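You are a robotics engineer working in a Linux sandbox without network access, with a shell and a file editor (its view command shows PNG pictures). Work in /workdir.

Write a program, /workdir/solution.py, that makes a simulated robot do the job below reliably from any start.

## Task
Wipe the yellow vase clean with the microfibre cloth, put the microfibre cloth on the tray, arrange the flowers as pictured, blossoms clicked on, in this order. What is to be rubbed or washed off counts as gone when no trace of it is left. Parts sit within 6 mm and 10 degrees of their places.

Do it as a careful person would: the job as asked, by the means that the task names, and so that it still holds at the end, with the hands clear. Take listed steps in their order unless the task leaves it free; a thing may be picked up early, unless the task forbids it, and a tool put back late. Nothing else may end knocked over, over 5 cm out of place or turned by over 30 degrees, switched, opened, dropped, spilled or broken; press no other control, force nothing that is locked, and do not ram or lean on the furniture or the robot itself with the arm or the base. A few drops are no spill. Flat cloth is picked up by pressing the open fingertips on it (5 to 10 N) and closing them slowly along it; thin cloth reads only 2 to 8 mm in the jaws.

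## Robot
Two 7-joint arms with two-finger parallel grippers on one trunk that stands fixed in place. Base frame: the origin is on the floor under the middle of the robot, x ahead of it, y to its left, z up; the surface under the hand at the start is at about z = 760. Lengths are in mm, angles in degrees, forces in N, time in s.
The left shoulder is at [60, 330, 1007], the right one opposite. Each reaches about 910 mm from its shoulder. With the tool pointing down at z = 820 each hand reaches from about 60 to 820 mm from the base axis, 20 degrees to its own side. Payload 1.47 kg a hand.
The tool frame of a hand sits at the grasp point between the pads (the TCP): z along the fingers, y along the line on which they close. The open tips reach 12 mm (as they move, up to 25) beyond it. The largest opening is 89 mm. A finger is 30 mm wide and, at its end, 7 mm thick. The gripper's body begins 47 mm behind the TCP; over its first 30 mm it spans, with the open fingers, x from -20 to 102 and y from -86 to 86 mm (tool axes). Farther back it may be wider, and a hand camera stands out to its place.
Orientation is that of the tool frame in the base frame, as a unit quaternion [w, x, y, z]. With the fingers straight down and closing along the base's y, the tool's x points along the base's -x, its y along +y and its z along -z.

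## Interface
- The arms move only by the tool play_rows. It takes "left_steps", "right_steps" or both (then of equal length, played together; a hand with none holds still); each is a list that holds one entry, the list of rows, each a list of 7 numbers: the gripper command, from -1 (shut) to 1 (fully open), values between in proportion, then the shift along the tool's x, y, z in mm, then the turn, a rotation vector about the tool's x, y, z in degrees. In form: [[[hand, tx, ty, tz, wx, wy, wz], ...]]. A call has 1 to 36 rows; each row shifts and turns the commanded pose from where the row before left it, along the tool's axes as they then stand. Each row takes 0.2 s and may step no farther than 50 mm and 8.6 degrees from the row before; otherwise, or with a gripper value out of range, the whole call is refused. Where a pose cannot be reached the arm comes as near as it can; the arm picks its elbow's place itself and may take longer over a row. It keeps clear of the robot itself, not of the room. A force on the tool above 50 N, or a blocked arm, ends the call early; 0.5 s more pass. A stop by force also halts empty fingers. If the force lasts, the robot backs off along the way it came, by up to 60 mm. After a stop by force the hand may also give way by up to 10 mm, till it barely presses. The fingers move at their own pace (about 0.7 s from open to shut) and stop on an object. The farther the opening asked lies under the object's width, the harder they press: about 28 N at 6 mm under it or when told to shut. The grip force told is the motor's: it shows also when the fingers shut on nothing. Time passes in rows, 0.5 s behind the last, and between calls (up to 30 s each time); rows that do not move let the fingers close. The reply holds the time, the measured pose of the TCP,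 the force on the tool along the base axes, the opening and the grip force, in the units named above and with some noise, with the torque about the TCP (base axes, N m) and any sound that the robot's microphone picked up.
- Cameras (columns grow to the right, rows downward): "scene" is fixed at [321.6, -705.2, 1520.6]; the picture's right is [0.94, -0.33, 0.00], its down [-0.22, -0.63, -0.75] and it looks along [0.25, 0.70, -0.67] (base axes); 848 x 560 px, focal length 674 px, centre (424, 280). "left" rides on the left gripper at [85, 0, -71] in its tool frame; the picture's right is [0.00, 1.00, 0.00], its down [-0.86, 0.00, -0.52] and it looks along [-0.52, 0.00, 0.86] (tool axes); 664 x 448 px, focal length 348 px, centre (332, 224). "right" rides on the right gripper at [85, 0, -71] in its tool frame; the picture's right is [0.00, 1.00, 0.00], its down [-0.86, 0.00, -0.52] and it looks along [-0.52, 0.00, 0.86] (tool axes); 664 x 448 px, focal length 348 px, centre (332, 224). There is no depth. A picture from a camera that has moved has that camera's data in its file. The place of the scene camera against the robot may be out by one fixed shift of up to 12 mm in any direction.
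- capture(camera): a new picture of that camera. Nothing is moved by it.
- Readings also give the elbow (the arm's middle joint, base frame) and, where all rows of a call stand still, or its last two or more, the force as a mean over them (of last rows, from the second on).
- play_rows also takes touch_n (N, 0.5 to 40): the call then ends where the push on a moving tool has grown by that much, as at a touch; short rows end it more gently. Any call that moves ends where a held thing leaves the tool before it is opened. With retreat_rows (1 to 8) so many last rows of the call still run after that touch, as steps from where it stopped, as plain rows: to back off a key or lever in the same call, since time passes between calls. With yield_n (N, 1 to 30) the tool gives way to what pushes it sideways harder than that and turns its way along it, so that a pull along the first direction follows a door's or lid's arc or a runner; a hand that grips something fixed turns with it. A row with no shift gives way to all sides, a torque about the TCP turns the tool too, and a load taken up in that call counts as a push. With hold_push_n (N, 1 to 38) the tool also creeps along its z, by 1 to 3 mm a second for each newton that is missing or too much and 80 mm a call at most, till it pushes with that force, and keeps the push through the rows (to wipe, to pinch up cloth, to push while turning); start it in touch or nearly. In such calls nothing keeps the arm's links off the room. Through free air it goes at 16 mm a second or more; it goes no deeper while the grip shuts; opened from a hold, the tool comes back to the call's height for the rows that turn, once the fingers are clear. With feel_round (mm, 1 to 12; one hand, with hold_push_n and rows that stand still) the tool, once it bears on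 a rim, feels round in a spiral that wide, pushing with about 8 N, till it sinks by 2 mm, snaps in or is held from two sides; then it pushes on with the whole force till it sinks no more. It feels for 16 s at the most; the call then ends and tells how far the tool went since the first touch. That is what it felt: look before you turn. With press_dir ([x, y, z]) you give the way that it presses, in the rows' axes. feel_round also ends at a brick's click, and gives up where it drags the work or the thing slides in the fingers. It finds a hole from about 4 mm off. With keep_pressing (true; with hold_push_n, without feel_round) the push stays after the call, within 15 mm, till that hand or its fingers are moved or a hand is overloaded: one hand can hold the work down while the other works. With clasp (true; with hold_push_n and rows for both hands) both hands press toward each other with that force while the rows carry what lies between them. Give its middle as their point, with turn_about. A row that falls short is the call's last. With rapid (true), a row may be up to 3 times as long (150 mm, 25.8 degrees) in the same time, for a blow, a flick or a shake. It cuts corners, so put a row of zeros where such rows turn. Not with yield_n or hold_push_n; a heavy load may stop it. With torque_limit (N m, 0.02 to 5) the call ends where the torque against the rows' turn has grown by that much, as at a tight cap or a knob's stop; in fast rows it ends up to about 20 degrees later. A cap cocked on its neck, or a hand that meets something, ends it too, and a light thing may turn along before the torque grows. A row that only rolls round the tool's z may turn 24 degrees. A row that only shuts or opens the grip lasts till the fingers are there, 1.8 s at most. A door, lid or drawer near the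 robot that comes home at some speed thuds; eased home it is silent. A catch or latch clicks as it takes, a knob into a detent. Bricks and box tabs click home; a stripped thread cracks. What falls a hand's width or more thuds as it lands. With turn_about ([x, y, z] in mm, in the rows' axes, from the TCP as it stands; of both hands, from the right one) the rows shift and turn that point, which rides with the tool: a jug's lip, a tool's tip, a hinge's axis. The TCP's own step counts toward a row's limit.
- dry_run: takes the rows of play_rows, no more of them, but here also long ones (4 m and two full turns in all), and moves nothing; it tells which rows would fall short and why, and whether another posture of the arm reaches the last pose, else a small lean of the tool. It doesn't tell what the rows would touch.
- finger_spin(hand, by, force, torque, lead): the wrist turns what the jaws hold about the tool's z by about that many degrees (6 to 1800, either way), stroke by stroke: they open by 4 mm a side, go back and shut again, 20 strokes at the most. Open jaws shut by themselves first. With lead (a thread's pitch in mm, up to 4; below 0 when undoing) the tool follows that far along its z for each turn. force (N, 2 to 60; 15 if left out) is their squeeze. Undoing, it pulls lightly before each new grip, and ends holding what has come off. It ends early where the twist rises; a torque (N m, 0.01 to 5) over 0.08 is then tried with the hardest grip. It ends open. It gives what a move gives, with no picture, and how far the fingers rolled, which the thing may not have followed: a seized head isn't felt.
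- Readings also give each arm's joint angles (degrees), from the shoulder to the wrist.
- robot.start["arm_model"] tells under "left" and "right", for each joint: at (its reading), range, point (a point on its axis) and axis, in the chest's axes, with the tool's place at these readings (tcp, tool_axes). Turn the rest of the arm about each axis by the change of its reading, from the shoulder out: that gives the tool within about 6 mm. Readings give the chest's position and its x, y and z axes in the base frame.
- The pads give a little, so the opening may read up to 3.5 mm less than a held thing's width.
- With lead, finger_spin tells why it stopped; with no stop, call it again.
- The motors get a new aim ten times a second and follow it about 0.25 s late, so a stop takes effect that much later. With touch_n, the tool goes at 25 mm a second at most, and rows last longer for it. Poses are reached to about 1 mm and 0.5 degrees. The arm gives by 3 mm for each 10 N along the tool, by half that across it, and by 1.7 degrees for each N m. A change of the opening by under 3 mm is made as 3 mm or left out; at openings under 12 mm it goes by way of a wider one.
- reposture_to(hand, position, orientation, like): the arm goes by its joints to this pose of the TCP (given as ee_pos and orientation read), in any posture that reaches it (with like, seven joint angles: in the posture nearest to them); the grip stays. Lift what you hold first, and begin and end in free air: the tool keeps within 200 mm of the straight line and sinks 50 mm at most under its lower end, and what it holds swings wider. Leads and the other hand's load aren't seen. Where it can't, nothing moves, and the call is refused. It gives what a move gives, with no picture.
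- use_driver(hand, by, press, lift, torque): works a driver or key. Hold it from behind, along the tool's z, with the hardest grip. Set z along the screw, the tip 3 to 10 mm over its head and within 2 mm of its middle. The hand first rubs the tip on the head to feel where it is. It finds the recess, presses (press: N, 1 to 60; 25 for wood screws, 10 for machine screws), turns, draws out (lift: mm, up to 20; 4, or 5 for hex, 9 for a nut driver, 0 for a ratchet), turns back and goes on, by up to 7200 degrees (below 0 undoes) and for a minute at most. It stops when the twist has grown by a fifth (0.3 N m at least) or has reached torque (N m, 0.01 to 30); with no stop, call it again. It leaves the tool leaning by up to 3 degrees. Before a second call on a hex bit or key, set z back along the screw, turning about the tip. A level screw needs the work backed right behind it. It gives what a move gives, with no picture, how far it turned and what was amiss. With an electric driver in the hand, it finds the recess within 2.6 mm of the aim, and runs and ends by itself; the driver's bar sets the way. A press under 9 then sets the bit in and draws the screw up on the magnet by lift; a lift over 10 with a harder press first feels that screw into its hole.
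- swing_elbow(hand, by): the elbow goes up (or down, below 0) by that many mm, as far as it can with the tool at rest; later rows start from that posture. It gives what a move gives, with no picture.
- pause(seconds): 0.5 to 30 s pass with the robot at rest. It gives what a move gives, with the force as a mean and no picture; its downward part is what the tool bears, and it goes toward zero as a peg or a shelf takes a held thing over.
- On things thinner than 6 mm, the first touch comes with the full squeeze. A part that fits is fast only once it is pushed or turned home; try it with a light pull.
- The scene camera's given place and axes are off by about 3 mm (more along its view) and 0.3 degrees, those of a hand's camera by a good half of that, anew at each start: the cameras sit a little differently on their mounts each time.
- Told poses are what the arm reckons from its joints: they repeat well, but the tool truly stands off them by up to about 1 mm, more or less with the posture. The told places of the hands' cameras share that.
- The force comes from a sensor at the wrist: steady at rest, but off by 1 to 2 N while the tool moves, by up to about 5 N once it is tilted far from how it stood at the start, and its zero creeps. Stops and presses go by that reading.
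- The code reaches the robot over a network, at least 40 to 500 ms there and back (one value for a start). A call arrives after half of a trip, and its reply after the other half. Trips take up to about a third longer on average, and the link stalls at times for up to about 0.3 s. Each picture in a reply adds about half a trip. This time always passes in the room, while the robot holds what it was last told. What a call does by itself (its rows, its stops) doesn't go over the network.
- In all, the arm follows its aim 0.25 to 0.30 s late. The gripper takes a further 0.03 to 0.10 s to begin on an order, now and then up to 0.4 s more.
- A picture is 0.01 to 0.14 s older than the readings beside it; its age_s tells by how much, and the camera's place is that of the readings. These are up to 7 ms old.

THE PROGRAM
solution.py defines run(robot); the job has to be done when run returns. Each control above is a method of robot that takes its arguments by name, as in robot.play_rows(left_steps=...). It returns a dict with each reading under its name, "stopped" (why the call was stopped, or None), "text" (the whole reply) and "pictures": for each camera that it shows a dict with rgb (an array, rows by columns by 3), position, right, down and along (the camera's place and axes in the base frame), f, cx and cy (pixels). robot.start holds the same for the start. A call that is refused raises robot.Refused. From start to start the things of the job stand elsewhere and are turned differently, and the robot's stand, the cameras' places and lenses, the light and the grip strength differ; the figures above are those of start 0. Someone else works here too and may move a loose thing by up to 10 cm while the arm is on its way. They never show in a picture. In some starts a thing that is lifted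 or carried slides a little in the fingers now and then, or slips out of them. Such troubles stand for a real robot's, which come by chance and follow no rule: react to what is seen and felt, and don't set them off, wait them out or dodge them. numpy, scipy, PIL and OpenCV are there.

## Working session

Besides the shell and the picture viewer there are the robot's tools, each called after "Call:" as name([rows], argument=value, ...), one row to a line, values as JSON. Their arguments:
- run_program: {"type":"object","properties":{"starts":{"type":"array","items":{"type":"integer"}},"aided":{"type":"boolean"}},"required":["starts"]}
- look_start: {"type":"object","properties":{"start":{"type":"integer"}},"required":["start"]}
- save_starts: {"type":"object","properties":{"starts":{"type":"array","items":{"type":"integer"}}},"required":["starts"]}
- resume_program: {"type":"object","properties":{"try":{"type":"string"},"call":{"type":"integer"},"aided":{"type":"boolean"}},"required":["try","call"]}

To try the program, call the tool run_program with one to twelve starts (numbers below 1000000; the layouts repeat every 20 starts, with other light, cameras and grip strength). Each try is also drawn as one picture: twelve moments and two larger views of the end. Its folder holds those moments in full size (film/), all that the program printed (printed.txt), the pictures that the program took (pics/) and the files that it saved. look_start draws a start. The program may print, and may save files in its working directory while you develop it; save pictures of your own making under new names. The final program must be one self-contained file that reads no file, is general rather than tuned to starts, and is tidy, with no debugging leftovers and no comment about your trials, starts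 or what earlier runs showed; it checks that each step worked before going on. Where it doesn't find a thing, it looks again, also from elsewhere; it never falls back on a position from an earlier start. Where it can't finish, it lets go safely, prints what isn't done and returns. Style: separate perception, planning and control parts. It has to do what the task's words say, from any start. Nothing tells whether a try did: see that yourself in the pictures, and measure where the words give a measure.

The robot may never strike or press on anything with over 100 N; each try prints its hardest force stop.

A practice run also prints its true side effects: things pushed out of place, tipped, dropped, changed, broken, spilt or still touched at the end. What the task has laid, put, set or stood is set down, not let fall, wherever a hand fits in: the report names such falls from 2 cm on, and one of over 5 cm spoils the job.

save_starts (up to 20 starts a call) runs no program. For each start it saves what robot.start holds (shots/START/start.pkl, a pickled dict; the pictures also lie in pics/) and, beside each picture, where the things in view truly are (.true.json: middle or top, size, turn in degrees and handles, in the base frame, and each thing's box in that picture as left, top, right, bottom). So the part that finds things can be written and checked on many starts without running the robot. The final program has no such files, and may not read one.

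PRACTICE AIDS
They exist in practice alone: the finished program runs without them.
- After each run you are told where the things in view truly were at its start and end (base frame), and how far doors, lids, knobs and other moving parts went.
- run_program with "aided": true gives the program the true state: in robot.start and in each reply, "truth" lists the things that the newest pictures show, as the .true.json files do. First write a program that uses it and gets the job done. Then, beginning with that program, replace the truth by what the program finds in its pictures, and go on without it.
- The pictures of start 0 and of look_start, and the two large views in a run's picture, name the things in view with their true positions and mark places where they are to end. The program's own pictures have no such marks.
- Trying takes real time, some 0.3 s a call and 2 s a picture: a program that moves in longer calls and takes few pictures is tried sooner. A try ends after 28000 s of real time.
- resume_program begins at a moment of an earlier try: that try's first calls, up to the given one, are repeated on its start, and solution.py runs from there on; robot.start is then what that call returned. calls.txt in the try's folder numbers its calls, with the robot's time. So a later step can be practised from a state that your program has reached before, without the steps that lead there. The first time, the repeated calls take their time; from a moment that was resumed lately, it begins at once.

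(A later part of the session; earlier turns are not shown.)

```bash
cd /workdir; cat src/h_job.py
```

```text
# =============================================================================
# Control: wiping the vase
# =============================================================================
class Wiper:
    """Wipes the vase with one hand while the other one holds it, and lays the cloth on the tray."""

    MARK, TRACE = 40.0, 5.0  # mm2 of stain that count as a mark, and as a trace of one

    def __init__(self, cell):
        self.cell, self.clean, self.cloth_away = cell, False, False
        self.turned = 0.0   # how far the vase has been turned
        self.wiped = None   # the mark as it lay before that
        self.passes = 0

    def advance(self):
        """Do the next thing that is left of the wiping."""
        for arm in self.cell.arms.values():
            if arm.held:
                return self.lay_cloth(arm)
        if self.clean:
            back = np.clip(wrap(VASE_FRONT - self.wiped.azimuth), -20, 20) - self.turned if self.wiped else 0.0
            return self.turn_vase(back) if abs(back) > 1 else self.check_cloth()
        mark = self.find_trace() if self.passes else self.inspect()
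        self.clean = mark is None
        if mark:
            self.wiped = self.wiped or replace(mark, azimuth=mark.azimuth - self.turned)
            hold, start, wipe = self.cell.planner().wipe(mark)
            turning = wrap(wipe.facing - mark.azimuth)
            return self.turn_vase(turning) if abs(turning) > 1 else self.rub(hold, start, wipe)
        return None

    def watch_vase(self, views, azimuth):
        """Add a view of the vase from about that side, and find the vase in the views."""
        scene = self.cell.scene
        view = self.cell.regard(origin(scene.vase) + 75 * Z, azimuth, 45)
        if view:
            views.append(view)
            place, score = find_vase(views, origin(scene.vase))
            if score < FAINT:
                raise Lost("the vase is not where it was seen")
            scene.vase = place

    def inspect(self):
        """Look at the vase from one side after the other till a whole mark shows; gives that mark."""
        views, mark = [], None
        for offset in (25, -25, 70, -70, 125, -125, 180):
            self.watch_vase(views, (self.wiped.azimuth + self.turned if self.wiped else 180.0) + offset)
            mark, seen = find_mark(views, self.cell.scene.vase, self.MARK)
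            if mark and len(views) > 1 and covered(seen, mark):
                break
        return mark

    def find_trace(self):
        """What is left of the mark that was wiped, or None."""
        views, mark = [], replace(self.wiped, azimuth=self.wiped.azimuth + self.turned)
        for offset in (20, -20, 0, 45, -45):
            self.watch_vase(views, mark.azimuth + offset)
            trace, seen = find_mark(views, self.cell.scene.vase, self.TRACE, mark)
            if len(views) > 1 and covered(seen, mark):
                return trace
        raise Trouble("the wiped spot is not seen")

    def hold_vase(self, arm, plan):
        """Take the vase by its rim."""
        cell, scene = self.cell, self.cell.scene
        cell.travel(arm, plan.joints)
        place, score = fit([cell.look(arm, origin(scene.vase))], VASE_LOOK, scene.vase, (2, 2, 0, 0, 0, 0))
        if score < FAINT:
            raise Lost("the vase is not where it was seen")
        tool, scene.vase = shifted(plan.tool, origin(place) - origin(scene.vase)), place
        arm.go(backed(tool, 25))
        if arm.touch(tool, 5, step=5):
            raise Lost("the hand meets the vase too soon")
        if not VASE_RIM_WIDTHS[0] < arm.grip(0) < VASE_RIM_WIDTHS[1]:
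            self.let_go(arm)
            raise Lost("the vase's rim is not in the fingers")

    @staticmethod
    def let_go(arm):
        arm.grip(FULL_OPENING)
        arm.refuge = backed(arm.aim, HOVER)
        arm.go(arm.refuge)

    def turn_vase(self, turning):
        """Turn the vase where it stands."""
        cell = self.cell
        for share in (1, 0.5, 0.25):
            plan = cheapest(cell.planner().rim(side, share * turning) for side in SIDES)
            if plan:
                break
        else:
            raise Trouble("the vase cannot be turned")
        arm = cell.call(plan.side)
        arm.grip(FULL_OPENING)
        self.hold_vase(arm, plan)
        axis, start = pose(origin(cell.scene.vase)), arm.tool
        try:
            arm.go(*(axis @ turn(Z, np.linspace(0, share * turning, 11)[1:]) @ inverse(axis) @ arm.aim))
        finally:
            self.turned += azimuth_of(carry(pose(axes=arm.tool[:3, :3] @ start[:3, :3].T), X))
            self.let_go(arm)

    def rub(self, hold, start, wipe):
        """Rub over the mark with the cloth, harder at each pass, while the other hand holds the vase."""
        cell, height = self.cell, wipe.mark.height
        hand, keeper = cell.call(start.side), cell.arms[hold.side]
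        keeper.grip(FULL_OPENING)
        self.pinch_cloth(hand)
        cell.travel(hand, start.joints)
        self.hold_vase(keeper, hold)
        try:
            wipe.foot = origin(cell.scene.vase)
            hand.go(wipe.ready(), wipe.tool(0, height, 38))
            if not hand.touch(wipe.tool(0, height, 0), 3, step=5):
                raise Trouble("the cloth does not meet the vase")
            offset = dot(origin(hand.tool) - origin(wipe.tool(0, height, 0)), heading(wipe.facing, 15))
            depth, self.passes = min(3 + 2 * self.passes, 9), self.passes + 1
            if not hand.move(*wipe.strokes((-1, 0, 1), offset - depth),
                             *wipe.strokes((0.5, 1.5, -0.5, -1.5, 0), offset - depth - 2),
                             wipe.tool(0, height, offset + 20), hand.refuge):
                raise Trouble(f"the wiping hand was stopped: {hand.stopped}")
        finally:
            cell.withdraw(hand)
            self.let_go(keeper)

    def pinch_cloth(self, arm):
        cell, scene = self.cell, self.cell.scene
        arm.grip(BY_FOLD.opening)
        for _ in range(5):
            if scene.cloth is None:
                break
            toward = unit((arm.kinematics.points[0] - scene.cloth) * (1, 1, 0))
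            points = scene.cloth + np.outer((0, 12, 24), toward) + (scene.ground.height(scene.cloth) - TABLE_Z) * Z
            plan = cell.planner().cloth(arm.side, points)
            if plan is None:
                raise Trouble("the cloth is out of reach")
            cell.travel(arm, plan.joints)
            before, scene.cloth = scene.cloth, find_cloth([cell.look(arm, scene.cloth)])[0]
            if scene.cloth is None or norm(scene.cloth - before) > 12:
                continue
            arm.go(shifted(plan.tool, 22 * Z))
            if arm.touch(shifted(plan.tool, -16 * Z), 4, step=5):
                commands = [*(2 * np.linspace(52, 4, 7) / FULL_OPENING - 1), -1]
                arm.play([[command, 0, 0, 0, 0, 0, 0] for command in commands], hold_push_n=7)
                arm.command, arm.aim = -1.0, arm.tool
                arm.go(arm.refuge)
                if BY_FOLD.widths[0] < arm.opening < BY_FOLD.widths[1]:
                    arm.held, scene.cloth = Held(Part("cloth", pose(30 * Z)), BY_FOLD), None
                    return
            arm.go(arm.refuge, opening=BY_FOLD.opening)
        raise Lost("the cloth is not picked up")

    def lay_cloth(self, arm):
        cell, scene = self.cell, self.cell.scene
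        points = carry(scene.ground.tray, np.array([(-15, 0, 5), (-30, 15, 5), (-50, 30, 5), (-75, 45, 5)], float))
        plan = cell.planner().cloth(arm.side, points)
        if plan is None:
            raise Trouble("the tray is out of reach")
        cell.travel(cell.call(arm.side), plan.joints)
        arm.go(shifted(plan.tool, 22 * Z), step=30)
        arm.touch(shifted(plan.tool, -5 * Z), 3, step=5)
        scene.cloth = origin(arm.release().place) * (1, 1, 0) + TABLE_Z * Z
        arm.go(arm.refuge)

    def check_cloth(self):
        """Make sure that the cloth lies on the tray, and pick it up if it does not."""
        cell, scene = self.cell, self.cell.scene
        view = cell.regard(origin(scene.ground.tray), 170, 65, 330)
        scene.cloth = find_cloth([view])[0] if view else scene.cloth
        if scene.cloth is None:
            raise Lost("the cloth is not seen")
        self.cloth_away = (np.abs(carry(inverse(scene.ground.tray), scene.cloth))[:2]
                           < TRAY_SIZE[:2] / 2 - CLOTH_RADIUS).all()
        if not self.cloth_away:
            plan = cheapest(cell.planner().cloth(side, scene.cloth[None]) for side in SIDES)
            if plan is None:
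                raise Trouble("the cloth is out of reach")
            self.pinch_cloth(cell.call(plan.side))


# =============================================================================
# Control: building the posy
# =============================================================================
def probe_offsets(seat, step):
    """Sideways offsets to try one after the other when a peg misses its hole."""
    return np.vstack([np.zeros(3), ring(step, 0, 6), ring(1.8 * step, 0, 12)[1::2]]) @ seat[:3, :3].T


class Florist:
    """Mounts the holder, the sprigs and the blossoms."""

    def __init__(self, cell):
        self.cell = cell

    def advance(self, kind, tube):
        """Do the next thing that brings a part of that kind to its tube."""
        cell = self.cell
        arm = next((arm for arm in cell.arms.values() if arm.held), None)
        if arm is None:
            return self.pick(kind, tube)
        if arm.held.part.kind == kind and arm.held.grip.use == "pass":
            plans = cell.planner().handover(arm.side, arm.held, tube)
            if plans:
                return self.hand_over(arm, *plans)
        elif arm.held.part.kind == kind and arm.held.grip.use == "mount":
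            plan = cell.planner().put(arm.side, arm.held, tube)
            if plan:
                cell.travel(cell.call(arm.side), plan.joints)
                return {"holder": self.seat, "sprig": self.plant}.get(kind, self.click)(arm, plan, tube)
        return self.set_down(arm)

    def pick(self, kind, tube):
        cell, scene = self.cell, self.cell.scene
        parts = [part for part in scene.loose if part.kind == kind]
        first = cell.planner().pick(parts, tube) if parts else None
        if first is None:
            raise Lost(f"no {kind} part is seen within reach")
        arm, part = cell.call(first.side), first.part
        arm.grip(first.grip.opening)
        cell.travel(arm, first.joints)
        views = cell.relocate([view for view, _ in cell.peek(arm, part.middle(), 45, centred=True)], part)
        plan = cell.planner().pick([part], tube)
        if plan is None or plan.side != arm.side or arm.error(backed(plan.tool, HOVER)) > 80:
            return
        if plan.grip is not first.grip:
            arm.grip(plan.grip.opening)
        cell.travel(arm, plan.joints)
        look = PART_LOOKS[kind]
        if match([cell.look(arm, part.middle())], look, part.place) < 0.4 * match(views[-1:], look, part.place):
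            return
        self.close_in(arm, plan.tool)
        arm.seize(part, plan.grip)
        scene.loose.remove(part)
        arm.refuge = shifted(arm.aim, lift_of(part))
        arm.go(arm.refuge, step=20)
        self.gauge(arm, [(cell.look(arm), arm.tool)])

    @staticmethod
    def close_in(arm, tool):
        """Bring the open fingers around a part."""
        arm.go(backed(tool, 24))
        if arm.touch(tool, 4, step=5):
            if dot(origin(tool) - origin(arm.tool), axis_of(tool)) > 3:
                raise Trouble(f"the {arm.side} fingers meet something on their way")
            arm.move(backed(arm.aim, 1))

    @staticmethod
    def gauge(arm, seen):
        """Measure how the part sits in the fingers, from views with their tool poses."""
        held, views = arm.held, [view.within(tool) for view, tool in seen]
        look = RAISED_LOOKS[held.part.kind]
        place, score = fit(views, look, held.part.place, held.grip.slack, held.grip.heights[0], Y)
        if score < CLEAR:
            wide = fit(views, look, place, np.multiply(held.grip.slack, 3), held.grip.heights[0], Y,
                       widths=(10, 8, 6, 5, 4, 3, 2, 2, 1.5, 1, 1))
            place, score = wide if wide[1] > score + 0.08 else (place, score)
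        held.part.place, held.part.score = place, score

    def hand_over(self, giver, showing, taking):
        """Pass the sprig to the other hand, which takes it by the bud."""
        cell, taker = self.cell, giver.partner
        cell.park(taker)
        cell.travel(giver, showing.joints)
        taker.grip(BY_BUD.opening)
        cell.travel(taker, taking.joints)
        sprig = giver.load()
        views = [view for view, _ in cell.peek(taker, carry(sprig.place, BUD_TOP * Z), 40)]
        spread = np.add(giver.held.grip.slack, (2, 2, 1, 1, 0, 0))
        sprig.place, score = fit(views, RAISED_LOOKS["sprig"], sprig.place, spread, giver.held.grip.heights[0],
                                 axis_of(giver.tool, 1), widths=(8, 6, 4, 3, 2, 2, 1.5, 1.5, 1, 1))
        giver.held.part.place = inverse(giver.tool) @ sprig.place
        if score < FAINT:
            cell.park(taker)
            self.set_down(giver)
            raise Trouble("the sprig is not made out in the hand")
        self.close_in(taker, nearest(sprig.place @ BY_BUD.holds(np.arange(360.0), taking.lean), taking.tool))
        taker.seize(sprig, BY_BUD)
        giver.release()
        giver.go(backed(giver.aim, HOVER))
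        taker.refuge, giver.refuge = taker.aim, giver.aim
        cell.park(giver)
        self.gauge(taker, [(cell.look(taker), taker.tool)])

    def set_down(self, arm):
        """Set what the hand holds on a free spot of the table."""
        cell = self.cell
        plan = cell.planner().rest(arm.side, arm.held)
        if plan is None:
            raise Trouble(f"there is no room to set the {arm.held.part.kind} down")
        cell.travel(cell.call(arm.side), plan.joints)
        arm.go(shifted(plan.tool, 12 * Z))
        arm.touch(shifted(plan.tool, -6 * Z), 2.5, step=3)
        cell.scene.loose.append(arm.release())
        arm.go(backed(arm.aim, 40), arm.refuge)

    def aim_at(self, arm, plan, tube):
        """The tool pose, turned about as planned, that mounts the part as it now sits; and that seat."""
        place = arm.held.part.place
        seats = self.cell.scene.seats(arm.held.part.kind, tube)
        if arm.held.part.kind != "holder":
            seats = seats[0] @ turn(Z, np.arange(360.0))
        tool = nearest(seats @ inverse(place), plan.tool)
        return tool, tool @ place

    def seat(self, arm, plan, tube):
        """Set the holder into the vase."""
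        cell, scene = self.cell, self.cell.scene
        seen = cell.peek(arm, origin(scene.vase) + 100 * Z, 55)
        self.gauge(arm, seen)
        views = [view.without(part_pieces([Part("holder", tool @ arm.held.part.place)])) for view, tool in seen]
        place, score = fit(views, VASE_LOOK, scene.vase, (3, 3, 0, 0, 0, 0))
        if score < FAINT:
            place, score = find_vase(views, origin(scene.vase))
            if score < FAINT:
                self.set_down(arm)
                raise Lost("the vase is not where it was seen")
            scene.vase = place
            raise Trouble("the vase has moved")
        scene.vase = place
        tool, seat = self.aim_at(arm, plan, tube)
        arm.go(shifted(tool, 32 * Z))
        arm.touch(shifted(tool, -5 * Z), 4)
        if dot(origin(arm.tool) - origin(tool), Z) > 5:
            raise Trouble("the holder catches on the vase's rim")
        holder = arm.release()
        arm.go(backed(arm.aim, HOVER))
        holder = refit_part([view for view, _ in cell.peek(arm, holder.middle(), 40)], holder)
        if holder.score < FAINT:
            raise Lost("the holder is not seen in the vase")
        if norm(origin(holder.place) - origin(seat)) > 6 or angle_between(axis_of(holder.place), Z) > 7:
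            scene.loose.append(holder)
            raise Trouble("the holder does not sit straight")
        scene.holder = frame(origin(holder.place), Z, axis_of(holder.place, 0))

    def follow_holder(self, seen, arm):
        """Measure where the holder is now, in views with their tool poses."""
        scene = self.cell.scene
        flowers = part_pieces(scene.flowers())
        views = [view.without(flowers + (part_pieces([Part(arm.held.part.kind, tool @ arm.held.part.place)])
                                         if arm.held else [])) for view, tool in seen]
        place, score = fit(views, HOLDER_LOOK, scene.holder, (2.5, 2.5, 1, 0, 0, 3), 25)
        if score < FAINT:
            if arm.held:
                self.set_down(arm)
            raise Lost("the holder is not where it was seen")
        scene.vase = shifted(scene.vase, (origin(place) - origin(scene.holder)) * (1, 1, 0))
        scene.holder = place

    def plant(self, arm, plan, tube):
        """Stick the sprig's stem into its tube."""
        cell, scene, seen = self.cell, self.cell.scene, []
        for rise in (SPRIG_SINKS + 14, SPRIG_SINKS + 6):
            seen.append((cell.look(arm), arm.tool))
            self.gauge(arm, seen[-1:])
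            self.follow_holder(seen, arm)
            tool, seat = self.aim_at(arm, plan, tube)
            arm.go(shifted(tool, rise * axis_of(seat)))
        out = axis_of(seat)
        for offset in probe_offsets(seat, 2.6)[:7]:
            arm.go(shifted(tool, offset + (SPRIG_SINKS + 6) * out))
            arm.touch(shifted(tool, offset - 3 * out), 3, step=3)
            short = dot(origin(arm.tool) - origin(tool), out)
            if short < SPRIG_SINKS - 10:
                break
            arm.move(shifted(tool, offset + (SPRIG_SINKS + 6) * out))
        else:
            raise Trouble("the stem does not find its tube")
        if short > 4:
            arm.touch(shifted(tool, offset - 3 * out), 5, step=3)
        sprig = arm.release()
        arm.refuge = backed(arm.aim, 50)
        arm.go(arm.refuge)
        scene.sprigs[tube] = inverse(scene.holder) @ scene.seats("sprig", tube)[0]
        if self.follow_sprig([view for view, _ in cell.peek(arm, sprig.middle(), 35)], tube) < FAINT:
            del scene.sprigs[tube]
            raise Lost("the sprig is not seen in its tube")

    def follow_sprig(self, views, tube):
        """Measure where the bud of a planted sprig is now; gives how clearly it shows."""
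        scene = self.cell.scene
        place, score = fit(views, BUD_LOOK, scene.sprig(tube).place, (0, 0, 1.5, 2, 2, 0), SPRIG_SINKS / 2,
                           widths=(5, 4, 3, 2, 2, 1.5, 1, 1, 1, 1))
        if score >= FAINT:
            scene.sprigs[tube] = inverse(scene.holder) @ place
        return score

    def click(self, arm, plan, tube):
        """Press the blossom onto the peg of its sprig."""
        cell, scene = self.cell, self.cell.scene
        seen = cell.peek(arm, carry(scene.sprig(tube).place, BUD_TOP * Z), 35)
        for rise in (PEG_SINKS + 9, PEG_SINKS + 4):
            self.gauge(arm, seen[-3:])
            views = [view.without(part_pieces([Part(arm.held.part.kind, tool @ arm.held.part.place)]))
                     for view, tool in seen]
            if self.follow_sprig(views, tube) < FAINT:
                self.set_down(arm)
                raise Lost("the bud is not where it was seen")
            tool, seat = self.aim_at(arm, plan, tube)
            arm.go(shifted(tool, rise * axis_of(seat)))
            seen.append((cell.look(arm), arm.tool))
        out = axis_of(seat)
        for offset in probe_offsets(seat, 1.6):
            arm.go(shifted(tool, offset + (PEG_SINKS + 4) * out))
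            arm.touch(shifted(tool, offset - 4 * out), 2, step=2)
            if dot(origin(arm.tool) - origin(tool), out) < PEG_SINKS / 2:
                break
            arm.move(shifted(tool, offset + (PEG_SINKS + 4) * out))
        else:
            raise Trouble("the blossom does not find its peg")
        # Aimed at the vase's belly, the push tips neither the holder nor the vase.
        push = origin(scene.vase) + 55 * Z - origin(seat)
        for force in (15, 18):
            arm.press(force, push)
            if "snap" in arm.heard:
                break
        else:
            raise Trouble("the blossom does not click")
        blossom = arm.release()
        scene.blossoms[tube] = pose(BUD_TOP * Z) @ turn(Z, azimuth_of(axis_of(inverse(scene.sprig(tube).place) @ blossom.place, 0)))
        arm.refuge = backed(arm.aim, 50)
        arm.go(arm.refuge)


# =============================================================================
# Control: the job
# =============================================================================
def persist(cell, finished, advance, rounds, troubles):
    """Call advance till the step is finished, recovering from troubles; tells whether it got finished."""
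    lost = False
    for _ in range(rounds):
        if finished() or troubles < 0:
            break
        try:
            for arm in cell.arms.values():
                cell.withdraw(arm)
            if lost or cell.scene is None:
                lost = False
                cell.survey()
            advance()
        except Trouble as trouble:
            print(f"Trouble: {trouble}.")
            lost, troubles = isinstance(trouble, Lost), troubles - 1
    return finished()


def run(robot):
    cell = Cell(robot)
    wiper, florist = Wiper(cell), Florist(cell)
    if persist(cell, lambda: wiper.cloth_away, wiper.advance, 24, 6):
        while cell.scene.steps_left():
            step = cell.scene.steps_left()[0]
            if not persist(cell, lambda: step not in cell.scene.steps_left(), lambda: florist.advance(*step), 30, 7):
                break
    for arm in cell.arms.values():
        cell.park(arm)
```

```bash
cd /workdir; cat dev/t1.py dev/dbg.py dev/cfg.py dev/fv.py dev/pv.py dev/lg.sh dev/build.sh; ls runs | tail -30; ls runs/017_start100 | head -20
```

```text
import os,sys,traceback
START=int(os.getcwd().split('start')[-1]); FITS=[]; SPY=[None]; NTROUBLE=[0]
np.set_printoptions(suppress=True,precision=1)
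_vi,_vw=View.__init__,View.within
def _init(s,p,pieces): _vi(s,p,pieces); s.shot=NSHOT[0]-1; s.base=pose()
def _within(s,place): v=_vw(s,place); v.base=place; return v
View.__init__,View.within=_init,_within
def lookname(look):
    for n,d in (('P',PART_LOOKS),('R',RAISED_LOOKS)):
        for k,v in d.items():
            if v is look: return n+k
    return next((k for k,v in globals().items() if v is look and k.endswith('_LOOK')),'?')
def vs_truth(kind,place):
    n={'white':'white b','vase':'yellow'}.get(kind,kind); T=things(SPY[0],n)
    c=carry(place,PART_MIDDLES.get(kind,72)*Z)
    if not T: return 'no truth'
    t=min(T,key=lambda t:norm(c-t['centre'])); return 'err %s tilt %.0f/%s'%(c-t['centre'],angle_between(axis_of(place),Z),t.get('tilt'))
_fit=fit
def fit(views,look,place,*a,**k):
    out=_fit(views,look,place,*a,**k); who=sys._getframe(1).f_code.co_name
    if who not in('<genexpr>','find_vase','refit_part') and views:
        n=lookname(look); kind={'BUD_LOOK':'sprig','VASE_LOOK':'vase'}.get(n,n[1:]); d=inverse(place)@out[0]
        FITS.append(dict(who=who,look=n,shots=[(v.shot,v.base) for v in views],before=place,after=out[0],score=out[1],args=a,kw=k)); pickle.dump(FITS,open('fits.pkl','wb'))
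        top={'sprig':111,'holder':50}.get(kind,22)
        log('  fit%d'%(len(FITS)-1),who,n,[v.shot for v in views],'%.2f'%out[1],'moved foot',origin(out[0])-origin(place),'top',carry(out[0],top*Z)-carry(place,top*Z),vs_truth(kind,views[-1].base@out[0]))
    return out
def spy_on(cls,name,before=None,after=None):
    f=cls.__dict__[name]; static=isinstance(f,staticmethod); f=f.__func__ if static else f
    def g(*a,**k):
        if before: log(name.upper(),*before(*a,**k))
        r=f(*a,**k)
        if after: log(' ',name,'->',*after(r,*a,**k))
        return r
    setattr(cls,name,staticmethod(g) if static else g)
def show(p): return '%s %.2f %s %s'%(p.kind,p.score,p.middle().round(),vs_truth(p.kind,p.place))
def show_plan(p): return (p.side,p.grip and (p.grip.name,p.grip.opening),'cost',p.cost,origin(p.tool),'tilt',angle_between(axis_of(p.tool),-Z),p.part and 'to axis %.0f'%angle_between(axis_of(p.tool),-axis_of(p.part.place))) if p else ('none',)
spy_on(Cell,'survey',lambda s:(),lambda r,s:['\n      %s %.2f %s tilt %.0f'%(p.kind,p.score,p.middle().round(),angle_between(axis_of(p.place),Z)) for p in s.scene.loose])
def _rel(r,s,views,part):
    FITS.append(dict(who='relocate',look='P'+part.kind,shots=[(v.shot,v.base) for v in views],before=part.place,after=part.place,score=part.score)); pickle.dump(FITS,open('fits.pkl','wb'))
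    return 'fit%d'%(len(FITS)-1),show(part)
spy_on(Cell,'relocate',None,_rel)
spy_on(Planner,'pick',None,lambda r,*a:show_plan(r))
spy_on(Florist,'pick',lambda s,*a:a); spy_on(Florist,'hand_over',lambda s,g,a,b:show_plan(a)+show_plan(b)); spy_on(Florist,'set_down',lambda s,a:(a.side,))
for n in('seat','plant','click'): spy_on(Florist,n,lambda s,arm,plan,tube:(tube,)+show_plan(plan),lambda r,s,arm,plan,tube:('done',))
spy_on(Arm,'seize',None,lambda r,s,p,g:(s.side,g.name,s.opening))
spy_on(Arm,'touch',None,lambda r,s,goal,force,**k:(r,'short',dot(origin(goal)-origin(s.tool),unit(origin(goal)-origin(s.aim)+1e-6*Z)) if r else 0,'goal-tool',origin(goal)-origin(s.tool)))
for n in('inspect','find_trace'): spy_on(Wiper,n,lambda s:(),lambda r,s:(r,))
spy_on(Wiper,'turn_vase',lambda s,t:(t,),lambda r,s,t:(s.turned,))
for n in('rub','pinch_cloth','lay_cloth','check_cloth'): spy_on(Wiper,n,lambda s,*a:())
class Enough(BaseException): pass
def print(*a):
    log('PRINT',*a)
    if str(a[0]).startswith('Trouble'):
        NTROUBLE[0]+=1
        if NTROUBLE[0]>=MAX_TROUBLE: raise Enough
_run=run
def run(robot):
    SPY[0]=robot=Spy(robot)
    try:
        if NO_WIPE(START):
            def skip(s): s.cloth_away=True
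            Wiper.advance=skip
        if NO_FLOWERS(START): Scene.steps_left_=Scene.steps_left; Florist.advance=lambda *a:(_ for _ in ()).throw(Enough())
        _run(robot)
    except Enough: log('ENOUGH')
    except Exception: log(traceback.format_exc())
    log('END')
import pickle,time,builtins
LOGF=open('log.txt','a'); T0=time.time(); NOW=[0.0]; NSHOT=[0]
def log(*a):
    builtins.print('%6.1f %5.0f'%(NOW[0],time.time()-T0),*[np.round(x.astype(float),1).tolist() if isinstance(x,np.ndarray) else (round(float(x),2) if isinstance(x,(float,np.floating)) else x) for x in a],file=LOGF,flush=True)
class Spy:
    def __init__(s,r): s.r=r; s.start=r.start; s.Refused=r.Refused; s.n=0; s.truth=r.start.get('truth'); s.last={}
    def __getattr__(s,name):
        def call(**kw):
            try: rep=getattr(s.r,name)(**kw)
            except s.Refused as e:
                log('   #REFUSED',name,str(e)); raise
            s.n+=1; NOW[0]=rep.get('time_s',NOW[0])
            if rep.get('truth'): s.truth=rep['truth']
            if name=='capture':
                p=dict(rep['pictures'][kw['camera']]); p['truth']=rep.get('truth'); p['cam']=kw['camera']; p['read']=dict(s.last)
                pickle.dump(p,open('shot%03d.pkl'%NSHOT[0],'wb')); log('   #%d shot'%s.n,NSHOT[0],kw['camera']); NSHOT[0]+=1
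            else:
                s.last.update({k:v for k,v in rep.items() if k.startswith(('left','right'))})
                side=kw.get('hand') or ('left' if 'left_steps' in kw else 'right')
                g=lambda k:rep.get(side+'_'+k)
                log('   #%d'%s.n,name[:4],side[0],g('ee_pos'),'F',g('wrist_force'),'w',g('grip_width'),'q',[round(x) for x in g('joint angles')],{k:v for k,v in kw.items() if k in('touch_n','hold_push_n')} or '',rep.get('heard') or '',(rep.get('stopped') or '')[:90])
            return rep
        return call
def things(robot,name): return [t for t in (robot.truth or []) if name in t['name']]
MAX_TROUBLE=4
NO_WIPE=lambda s:100<=s<1000
NO_FLOWERS=lambda s:s<100
"""fv.py RUN START fitids [half] [zoom] : overlay fits"""
from pv import *
def rundir(r,s): return f'/workdir/runs/{r}_start{s}'
def shot(r,s,i): return pickle.load(open(f'{rundir(r,s)}/shot{i:03d}.pkl','rb'))
def fits(r,s): return pickle.load(open(rundir(r,s)+'/fits.pkl','rb'))
def look_of(n): return G[n] if n.endswith('_LOOK') else (PART_LOOKS if n[0]=='P' else RAISED_LOOKS)[n[1:]]
def views_for(r,s,f): return [view_of(shot(r,s,i)).within(b) for i,b in f['shots']]
def mid_of(f,T): return carry(T,{'BUD_LOOK':108,'VASE_LOOK':80,'Rsprig':45,'Psprig':59,'Pholder':30}.get(f['look'],12)*Z)
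if __name__=='__main__':
    r,s=sys.argv[1:3]; F=fits(r,s); h=int(sys.argv[4]) if len(sys.argv)>4 else 80; k=float(sys.argv[5]) if len(sys.argv)>5 else 3; ims=[]
    for spec in sys.argv[3].split(','):
        f=F[int(spec.rstrip('lr'))]; V=views_for(r,s,f)
        for v in (V[-1:] if 'l' in spec else V):
            ims.append(draw(v,[] if 'r' in spec else [(look_of(f['look']),f['after'])],k,(mid_of(f,f['after']),h)))
    mont(ims,'/workdir/v/m.png',max(1,int(1500//(2*h*k))),1.0)
import sys,time,glob,pickle
G={}
exec(''.join(open(f).read() for f in sorted(glob.glob('/workdir/src/[a-h]_*.py'))),G); globals().update({k:v for k,v in G.items() if not k.startswith('__')})
from ds import *
from mont import mont
def view_of(p,start=None):
    if p['cam']=='scene': return View(p,[])
    cam=pose(p['position'],np.array([p['right'],p['down'],p['along']]).T); tool=cam@inverse(CAMERA_IN_TOOL)
    w=(p.get('read') or {}).get(p['cam']+'_grip_width',88.8)
    v=View(p,[carry(tool,q) for q in finger_pieces(w)]); v.rgb=p['rgb']; v.tool=tool; return v
def views_of(s): return [view_of(p) for p in shots(s) if p['cam']!='scene']
def draw(v,items,k=1.0,box=None):
    im=v.rgb.copy(); im[v.hidden>0]=im[v.hidden>0]//2+np.uint8((0,0,80))
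    o=np.zeros(2)
    if box is not None:
        c=v.project(np.asarray(box[0],float))[0].round().astype(int); h=box[1]; c=np.clip(c,-300,900)
        im=cv2.copyMakeBorder(im,700,700,700,700,0)[c[1]+700-h:c[1]+700+h,c[0]+700-h:c[0]+700+h]; o=c-h
        im=(255*(im/255.)**(1/1.25)).astype(np.uint8)
    im=cv2.resize(im,None,fx=k,fy=k,interpolation=cv2.INTER_CUBIC)
    for look,place,*c in items:
        if place is None: continue
        a,b=v.outline(place,look.pieces,look.covers,1.0); pts=[(a+b)/2]+[q.inner for q in look.cues]
        for j,P in enumerate(pts):
            uv,d=v.project(carry(place,P))
            for u in ((uv+0.5-o)*k-0.5)[(d>20)&(np.abs(uv).max(1)<3000)]: cv2.circle(im,tuple((u*16).round().astype(int).tolist()),12,c[0] if c else ((255,0,0) if j==0 else (0,255,255)),-1,cv2.LINE_AA,4)
    return im
def yaw(T): return float(azimuth_of(axis_of(T,0)))
#!/bin/bash
# lg.sh RUN START : the log without raw calls
grep -v -E '^ *[0-9.]+ +[0-9]+ +#' /workdir/runs/$1_start$2/log.txt | sed -E 's/^ *([0-9]+)\.[0-9] +[0-9]+ /\1 /; s/ +/ /g' | cut -c1-${W:-190}
#!/bin/bash
# build.sh [dev files...]
cd /workdir/src; out=${OUT:-/workdir/solution.py}
cat [a-h]_*.py > $out
for f in "$@"; do echo >> $out; cat /workdir/dev/$f >> $out; done
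python -m py_compile $out && wc -l $out
004_start16
005_start16
006_start16
007_start16
008_start16
009_start16
010_start16
011_start1
011_start2
011_start3
012_start3
013_start3
014_start16
015_start16
016_start20
016_start24
016_start25
016_start26
016_start29
016_start30
016_start31
016_start32
016_start33
016_start34
016_start35
016_start39
017_start100
017_start105
017_start107
017_start111
calls.txt
film
film.png
fits.pkl
log.txt
pics
printed.txt
shot000.pkl
shot001.pkl
shot002.pkl
shot003.pkl
shot004.pkl
shot005.pkl
shot006.pkl
shot007.pkl
shot008.pkl
shot009.pkl
shot010.pkl
shot011.pkl
shot012.pkl
```

```bash
cd /workdir; cat dev/mock.py; cat dev/mocks.sh; cat dev/ds.py
```

```text
"""kinematic mock: python mock.py LAYOUT [v]"""
import sys,os,pickle,glob,time,traceback
import numpy as np
N=int(sys.argv[1]); VERB=len(sys.argv)>2
G={}
exec(compile(''.join(open(f).read() for f in sorted(glob.glob('/workdir/src/[a-h]_*.py'))),'/tmp/all_src.py','exec'),G); globals().update({k:v for k,v in G.items() if not k.startswith('__')})
open('/tmp/all_src.py','w').write(''.join(open(f).read() for f in sorted(glob.glob('/workdir/src/[a-h]_*.py'))))
np.set_printoptions(suppress=True,precision=1)
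D=pickle.load(open(f'/workdir/v/scene{N}.pkl','rb'))
class W: pass
W.ground=Ground(**D['ground']); W.vase=D['vase'].copy(); W.cloth=D['cloth'].copy(); W.mark=D['mark']%360; W.dirty=True
W.parts=[Part(k,p.copy()) for k,p in D['parts']]; W.mounted=[]; [W.ground.settle(p) for p in W.parts]; W.pics=0; W.calls=0
for k,n in (('sprig',5),('pink',4),('white',1)):
    while sum(p.kind==k for p in W.parts)>n: W.parts.remove([p for p in W.parts if p.kind==k][-1])
    if sum(p.kind==k for p in W.parts)<n:
        print('adding',k)
        W.parts.append(Part(k,frame((360,-267,770.5),heading(14,21),Z)@pose(-14*Z)) if k=='white' else Part(k,frame((330,-120,762.5),heading(-20,9))))
def say(*a): print('%6.1f'%R.t,*[np.round(x,1) if isinstance(x,(np.ndarray,float)) else x for x in a],flush=True)
class Mock:
    class Refused(Exception): pass
    def __init__(s,n):
        s.start=pickle.load(open(f'/workdir/shots/{n%20}/start.pkl','rb')); s.t=0
        s.K={a:Kinematics(s.start,a) for a in SIDES}; s.q={a:np.array(s.start[a+'_joint angles']) for a in s.K}; s.w={a:88.8 for a in s.K}
        s.aim={a:s.tool(a) for a in s.K}; s.held={a:None for a in s.K}; s.heard=''; s.worst={}
    def tool(s,a): return s.K[a].forward(s.q[a])[0][0]
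    def rep(s,stopped=None):
        o={'time_s':s.t,'stopped':stopped,'text':'','heard':s.heard}; s.heard=''; W.calls+=1
        for a in s.K:
            T=s.tool(a); x,y,z,w=Rotation.from_matrix(T[:3,:3]).as_quat()
            o.update({a+'_ee_pos':origin(T).round(1).tolist(),a+'_orientation':[w,x,y,z],a+'_joint angles':s.q[a].tolist(),a+'_wrist_force':[0,0,0],a+'_grip_width':s.w[a]})
        if stopped: s.aim={a:s.tool(a) for a in s.K}
        return o
    def follow(s,a):
        h=s.held[a]; T=s.tool(a)
        if h and h[0]=='vase':
            W.mark=h[2]+wrap(azimuth_of(axis_of(T,1))-h[1])
        elif h and h[0]!='cloth': h[0].place=T@h[1]
    def monitor(s,a,what):
        b=SIDES[1-SIDES.index(a)]; c,r=s.K[a].balls(s.q[a],hand_balls(s.w[a])); c2,r2=s.K[b].balls(s.q[b],hand_balls(s.w[b]))
        hs=[h[0] for h in s.held.values() if h]
        o=ball_obstacles(c2[0],r2); o.floor=0
        obs={'arm':(o,8),'ground':(ground_obstacles(W.ground),0),'parts':(part_obstacles([p for p in W.parts+W.mounted if p not in hs]),-3.2)}
        if not(s.held[a] and s.held[a][0]=='vase'): obs['vase']=(vase_obstacles(W.vase),0)
        for k,(o,lim) in obs.items():
            g=o.clearance(c,r)[0]
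            if g<lim and g<s.worst.get((k,int(s.t/10)),99)-2: s.worst[(k,int(s.t/10))]=g; say('   GAP',what,a,k,float(g),origin(s.tool(a)),'ball',int((o.distance(c)-r).argmin()))
        if s.held[a] and isinstance(s.held[a][0],Part) and what=='swing':
            bl=s.held[a][0].balls(); g=(obs['ground'][0]+obs['parts'][0]+vase_obstacles(W.vase)).clearance(bl[:,:3],bl[:,3])
            if g<0: say('   LOADGAP',a,float(g))
    def contact(s,a):
        h=s.held[a]; T=s.tool(a); tip=carry(T,finger_reach(s.w[a])*Z)
        if h is None: return W.cloth is not None and norm((tip-W.cloth)[:2])<50 and tip[2]<780
        if h[0]=='cloth': return tip[2]<783 or (norm((tip-origin(W.vase))[:2])<vase_radius(tip[2]-760)+20 and tip[2]<900)
        if h[0]=='vase': return False
        p=h[0]; bl=p.balls()
        if p.kind=='holder' and norm((origin(p.place)-origin(W.vase))[:2])<6: return origin(p.place)[2]<882
        for m in W.mounted:
            if p.kind=='sprig' and m.kind=='holder':
                for mo in m.place@HOLDER_MOUTHS:
                    l=carry(inverse(mo),origin(p.place))
                    if norm(l[:2])<3 and l[2]<-29.5: return True
            if p.kind in('pink','white') and m.kind=='sprig':
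                l=carry(inverse(m.place),origin(p.place))
                if norm(l[:2])<2 and l[2]<BUD_TOP+0.5: return True
        return (bl[:,2]-bl[:,3]).min()<760.0
    def fingers(s,a,want):
        T=s.tool(a); h=s.held[a]
        if h:
            if want>s.w[a]+3:
                s.held[a]=None; s.w[a]=want
                if h[0]=='cloth': W.cloth=carry(T,24*Z)*(1,1,0)+760*Z; say('cloth laid',carry(inverse(W.ground.tray),W.cloth))
                elif h[0]=='vase': say('vase let go, mark',W.mark)
                elif any(g and g[0] is h[0] for g in s.held.values()): say('handed over',origin(T))
                elif origin(h[0].place)[2]>860: W.parts.remove(h[0]); W.mounted.append(h[0]); say('MOUNTED',h[0].kind,a,origin(h[0].place)-origin(W.vase),'lean',float(angle_between(axis_of(T),-axis_of(h[0].place))),'q',s.q[a].round())
                else:
                    p=h[0]; say('set down',p.kind,origin(p.place),'tilt',float(angle_between(axis_of(p.place),Z)))
                    if p.kind=='sprig': p.place=frame(origin(p.place)*(1,1,0)+762.3*Z,heading(azimuth_of(axis_of(p.place)),9.5))
            return
        if want<s.w[a]:
            if want<20 and norm(origin(T)-origin(W.vase)-143*Z)<8: s.held[a]=('vase',azimuth_of(axis_of(T,1)),W.mark); s.w[a]=71.2; say('vase held',a,'lean',float(angle_between(axis_of(T),-Z)),'q',s.q[a].round()); return
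            tip=carry(T,24*Z)
            if want<5 and W.cloth is not None and norm((tip-W.cloth)[:2])<50 and tip[2]<790: s.held[a]=('cloth',); W.cloth=None; s.w[a]=12; say('cloth held',a,'lean',float(angle_between(axis_of(T),-Z))); return
            if want<5:
                best=min(((norm(carry(p.place,hh*Z)-carry(T,17*Z)),i,w,n) for i,p in enumerate(W.parts) for hh,w,n in {'holder':[(50,13.2,'tube')],'sprig':[(107,11.2,'bud'),(26,4.5,'stem'),(18,4.5,'stem'),(10,4.5,'stem'),(33,4.5,'stem'),(116,11.2,'head'),(70,20,'leaves')]}.get(p.kind,[(22,32,'petals'),(17,32,'petals')])),default=(99,))
                if best[0]<12:
                    p=W.parts[best[1]]; s.held[a]=(p,inverse(T)@p.place); s.w[a]=best[2]
                    say('took',p.kind,best[3],a,origin(T),'tool tilt',float(angle_between(axis_of(T),-Z)),'to axis',float(angle_between(axis_of(T),-axis_of(p.place))),'q',s.q[a].round()); return
        s.w[a]=want
    def play_rows(s,left_steps=None,right_steps=None,touch_n=None,hold_push_n=None,**k):
        a='left' if left_steps else 'right'; rows=(left_steps or right_steps)[0]; s.t+=0.8; assert len(rows)<=36
        for i,r in enumerate(rows):
            assert -1<=r[0]<=1 and np.linalg.norm(r[1:4])<=50 and np.linalg.norm(r[4:])<=8.6,r
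            new=s.aim[a]@pose(r[1:4],Rotation.from_rotvec(r[4:],degrees=True).as_matrix()); s.t+=0.2
            for T in blend(s.aim[a],new,int(norm(r[1:4])*2)+1 if touch_n else 2)[1:]:
                q,ok=s.K[a].follow(s.q[a],T[None],8); s.q[a]=q[0]; s.follow(a)
                if not ok[0]: say('   SHORT',a,origin(T),s.q[a].round())
                if touch_n and s.contact(a): return s.rep('touch')
            s.aim[a]=new; s.fingers(a,(r[0]+1)*44.4); s.monitor(a,'rows')
            if s.held[a] and s.held[a][0]=='cloth' and s.contact(a) and origin(new)[2]>820 and abs(wrap(azimuth_of(origin(new)-origin(W.vase))-W.mark))<10: W.dirty=False
        if hold_push_n and hold_push_n>10: s.heard='snap'
        if VERB: say('     rows',a,len(rows),origin(s.aim[a]))
        return s.rep()
    def reposture_to(s,hand,position,orientation,like):
        s.t+=1+abs(s.q[hand]-like).max()/45
        for q in np.linspace(s.q[hand],like,int(abs(s.q[hand]-like).max()/4)+2): s.q[hand]=q; s.follow(hand); s.monitor(hand,'swing')
        s.aim[hand]=s.tool(hand)
        if VERB: say('     swing',hand,origin(s.aim[hand]))
        return s.rep()
    def pause(s,seconds): s.t+=seconds; return s.rep()
    def capture(s,camera):
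        W.pics+=1; s.t+=0.5; C=s.tool(camera)@CAMERA_IN_TOOL
        return {'pictures':{camera:dict(position=origin(C),right=axis_of(C,0),down=axis_of(C,1),along=axis_of(C,2),f=348,cx=332,cy=224,rgb=np.zeros((448,664,3),np.uint8),snap=[(p,p.place.copy()) for p in W.parts+W.mounted])}}
R=Mock(N)
_init,_within=View.__init__,View.within
def init(s,p,pieces): _init(s,p,pieces); s.base=pose(); s.snap=p['snap']
def within(s,place): v=_within(s,place); v.base=place; return v
View.__init__,View.within=init,within
def kind_of(look):
    if look is BUD_LOOK: return 'sprig'
    for d in (PART_LOOKS,RAISED_LOOKS):
        for k,v in d.items():
            if v is look: return k
def fit_(views,look,place,spread,pivot=0.0,*a,**k):
    views=[v for v in views if v.frames(carry(place,pivot*Z),look.reach)]
    if not views: say('   no view of',kind_of(look)); return place,0.0
    if look is VASE_LOOK: return W.vase,0.5
    v=views[-1]; c=[inverse(v.base)@T for p,T in v.snap if p.kind==kind_of(look)]
    T=min(c,key=lambda T:norm(carry(T,60*Z*(kind_of(look)=='sprig'))-carry(place,60*Z*(kind_of(look)=='sprig'))))
    pt=carry(T,(111 if look is BUD_LOOK else PART_MIDDLES[kind_of(look)])*Z)
    if not any(v.frames(pt,0) for v in views): say('   out of view',kind_of(look)); return place,0.0
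    return (T,0.55) if norm(origin(T)-origin(place))<15 else (place,0.05)
def find_parts_(views,kind,points,count):
    c=[Part(kind,p.place.copy(),0.55) for p in (W.parts if points[:,2].min()<800 else W.mounted) if p.kind==kind and norm((points-p.middle())[:,:2]).min()<10 and not any(h and h[0] is p for h in R.held.values())]
    c.sort(key=lambda p:norm((points.mean(0)-p.middle())[:2])); return c[:count]
def find_mark_(views,vase,least,within=None):
    seen=np.array([a for a in np.arange(0,360,1.5) if any(dot(unit(v.position-origin(vase)-80*Z-45*heading(a)),heading(a,20))>0.35 and v.frames(origin(vase)+80*Z+45*heading(a),0) for v in views)])
    vis=len(seen) and np.abs(wrap(seen-W.mark)).min()<3
    return (Mark(W.mark,80,14,15) if W.dirty and vis else None),seen
G.update(fit=fit_,match=lambda *a:0.5,find_parts=find_parts_,find_vase=lambda v,a=None:(W.vase,0.5),find_cloth=lambda v:(W.cloth,1.0),find_mark=find_mark_)
Ground.find=classmethod(lambda c,v:W.ground)
TIMES={}
for cls,names in ((Planner,'pick put rest handover view cloth wipe rim'),(Reach,'path')):
    for n in names.split():
        def mk(f,n):
            def g(*a,**k):
                t=time.process_time()
                try: return f(*a,**k)
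                finally: e=TIMES.setdefault(n,[0,0,0]); d=time.process_time()-t; e[0]+=1; e[1]+=d; e[2]=max(e[2],d)
            return g
        setattr(cls,n,mk(getattr(cls,n),n))
_path=Reach.path
def path_(s,a,b,m):
    try: return _path(s,a,b,m)
    except Trouble:
        T=s.kinematics.forward(np.array([a,b]))[0]; c,r=s.kinematics.balls(np.array([a,b]),s.hand)
        say('NOPATH',a.round(),b.round(),origin(T).round().tolist(),axis_of(T).round(2).tolist(),s.gap(np.array([a,b])),(s.obstacles.distance(c)-r).argmin(1)); pickle.dump((vars(s.kinematics),s.hand,vars(s.obstacles),a,b),open(f'/tmp/nopath{N}.pkl','wb')); sys.exit()
Reach.path=path_
t0=time.time()
try: G['run'](R)
except Exception: traceback.print_exc()
say('END layout',N,'mounted',len(W.mounted),'dirty',W.dirty,'calls',W.calls,'pics',W.pics,'cpu',time.time()-t0,{k:(v[0],round(v[1],1),round(v[2],1)) for k,v in TIMES.items()})
if os.environ.get('X'): exec(open(os.environ['X']).read())
#!/bin/bash
cd /workdir/dev; L=${@:-0 1 2 3 4 5 6 9 10 11 12 13 14 15 19}
echo $L | tr ' ' '\n' | OMP_NUM_THREADS=1 xargs -P 2 -I{} sh -c 'python mock.py {} > /tmp/mock{}.txt 2>&1'
for i in $L; do echo == $i; grep -v -E "took|MOUNTED|handed|held|laid|let go" /tmp/mock$i.txt | uniq -c | cut -c1-125 | head -12; done
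import glob,pickle,numpy as np
from vt import truth as truth0
DIRS={int(d.split('start')[-1]):d for d in glob.glob('/workdir/runs/016_start*')+glob.glob('/workdir/runs/011_start*')}
def shots(s): return [pickle.load(open(f,'rb')) for f in sorted(glob.glob(DIRS[s]+'/shot*.pkl'))]
def truths(s,sh=None):
    out={}
    for p in sh or shots(s):
        for t in p['truth'] or []: out[(t['name'],tuple(np.round(np.array(t.get('centre',t.get('top')))/8)))]=t
    return list(out.values())
def named(tt,n): return [t for t in tt if n in t['name']]
```

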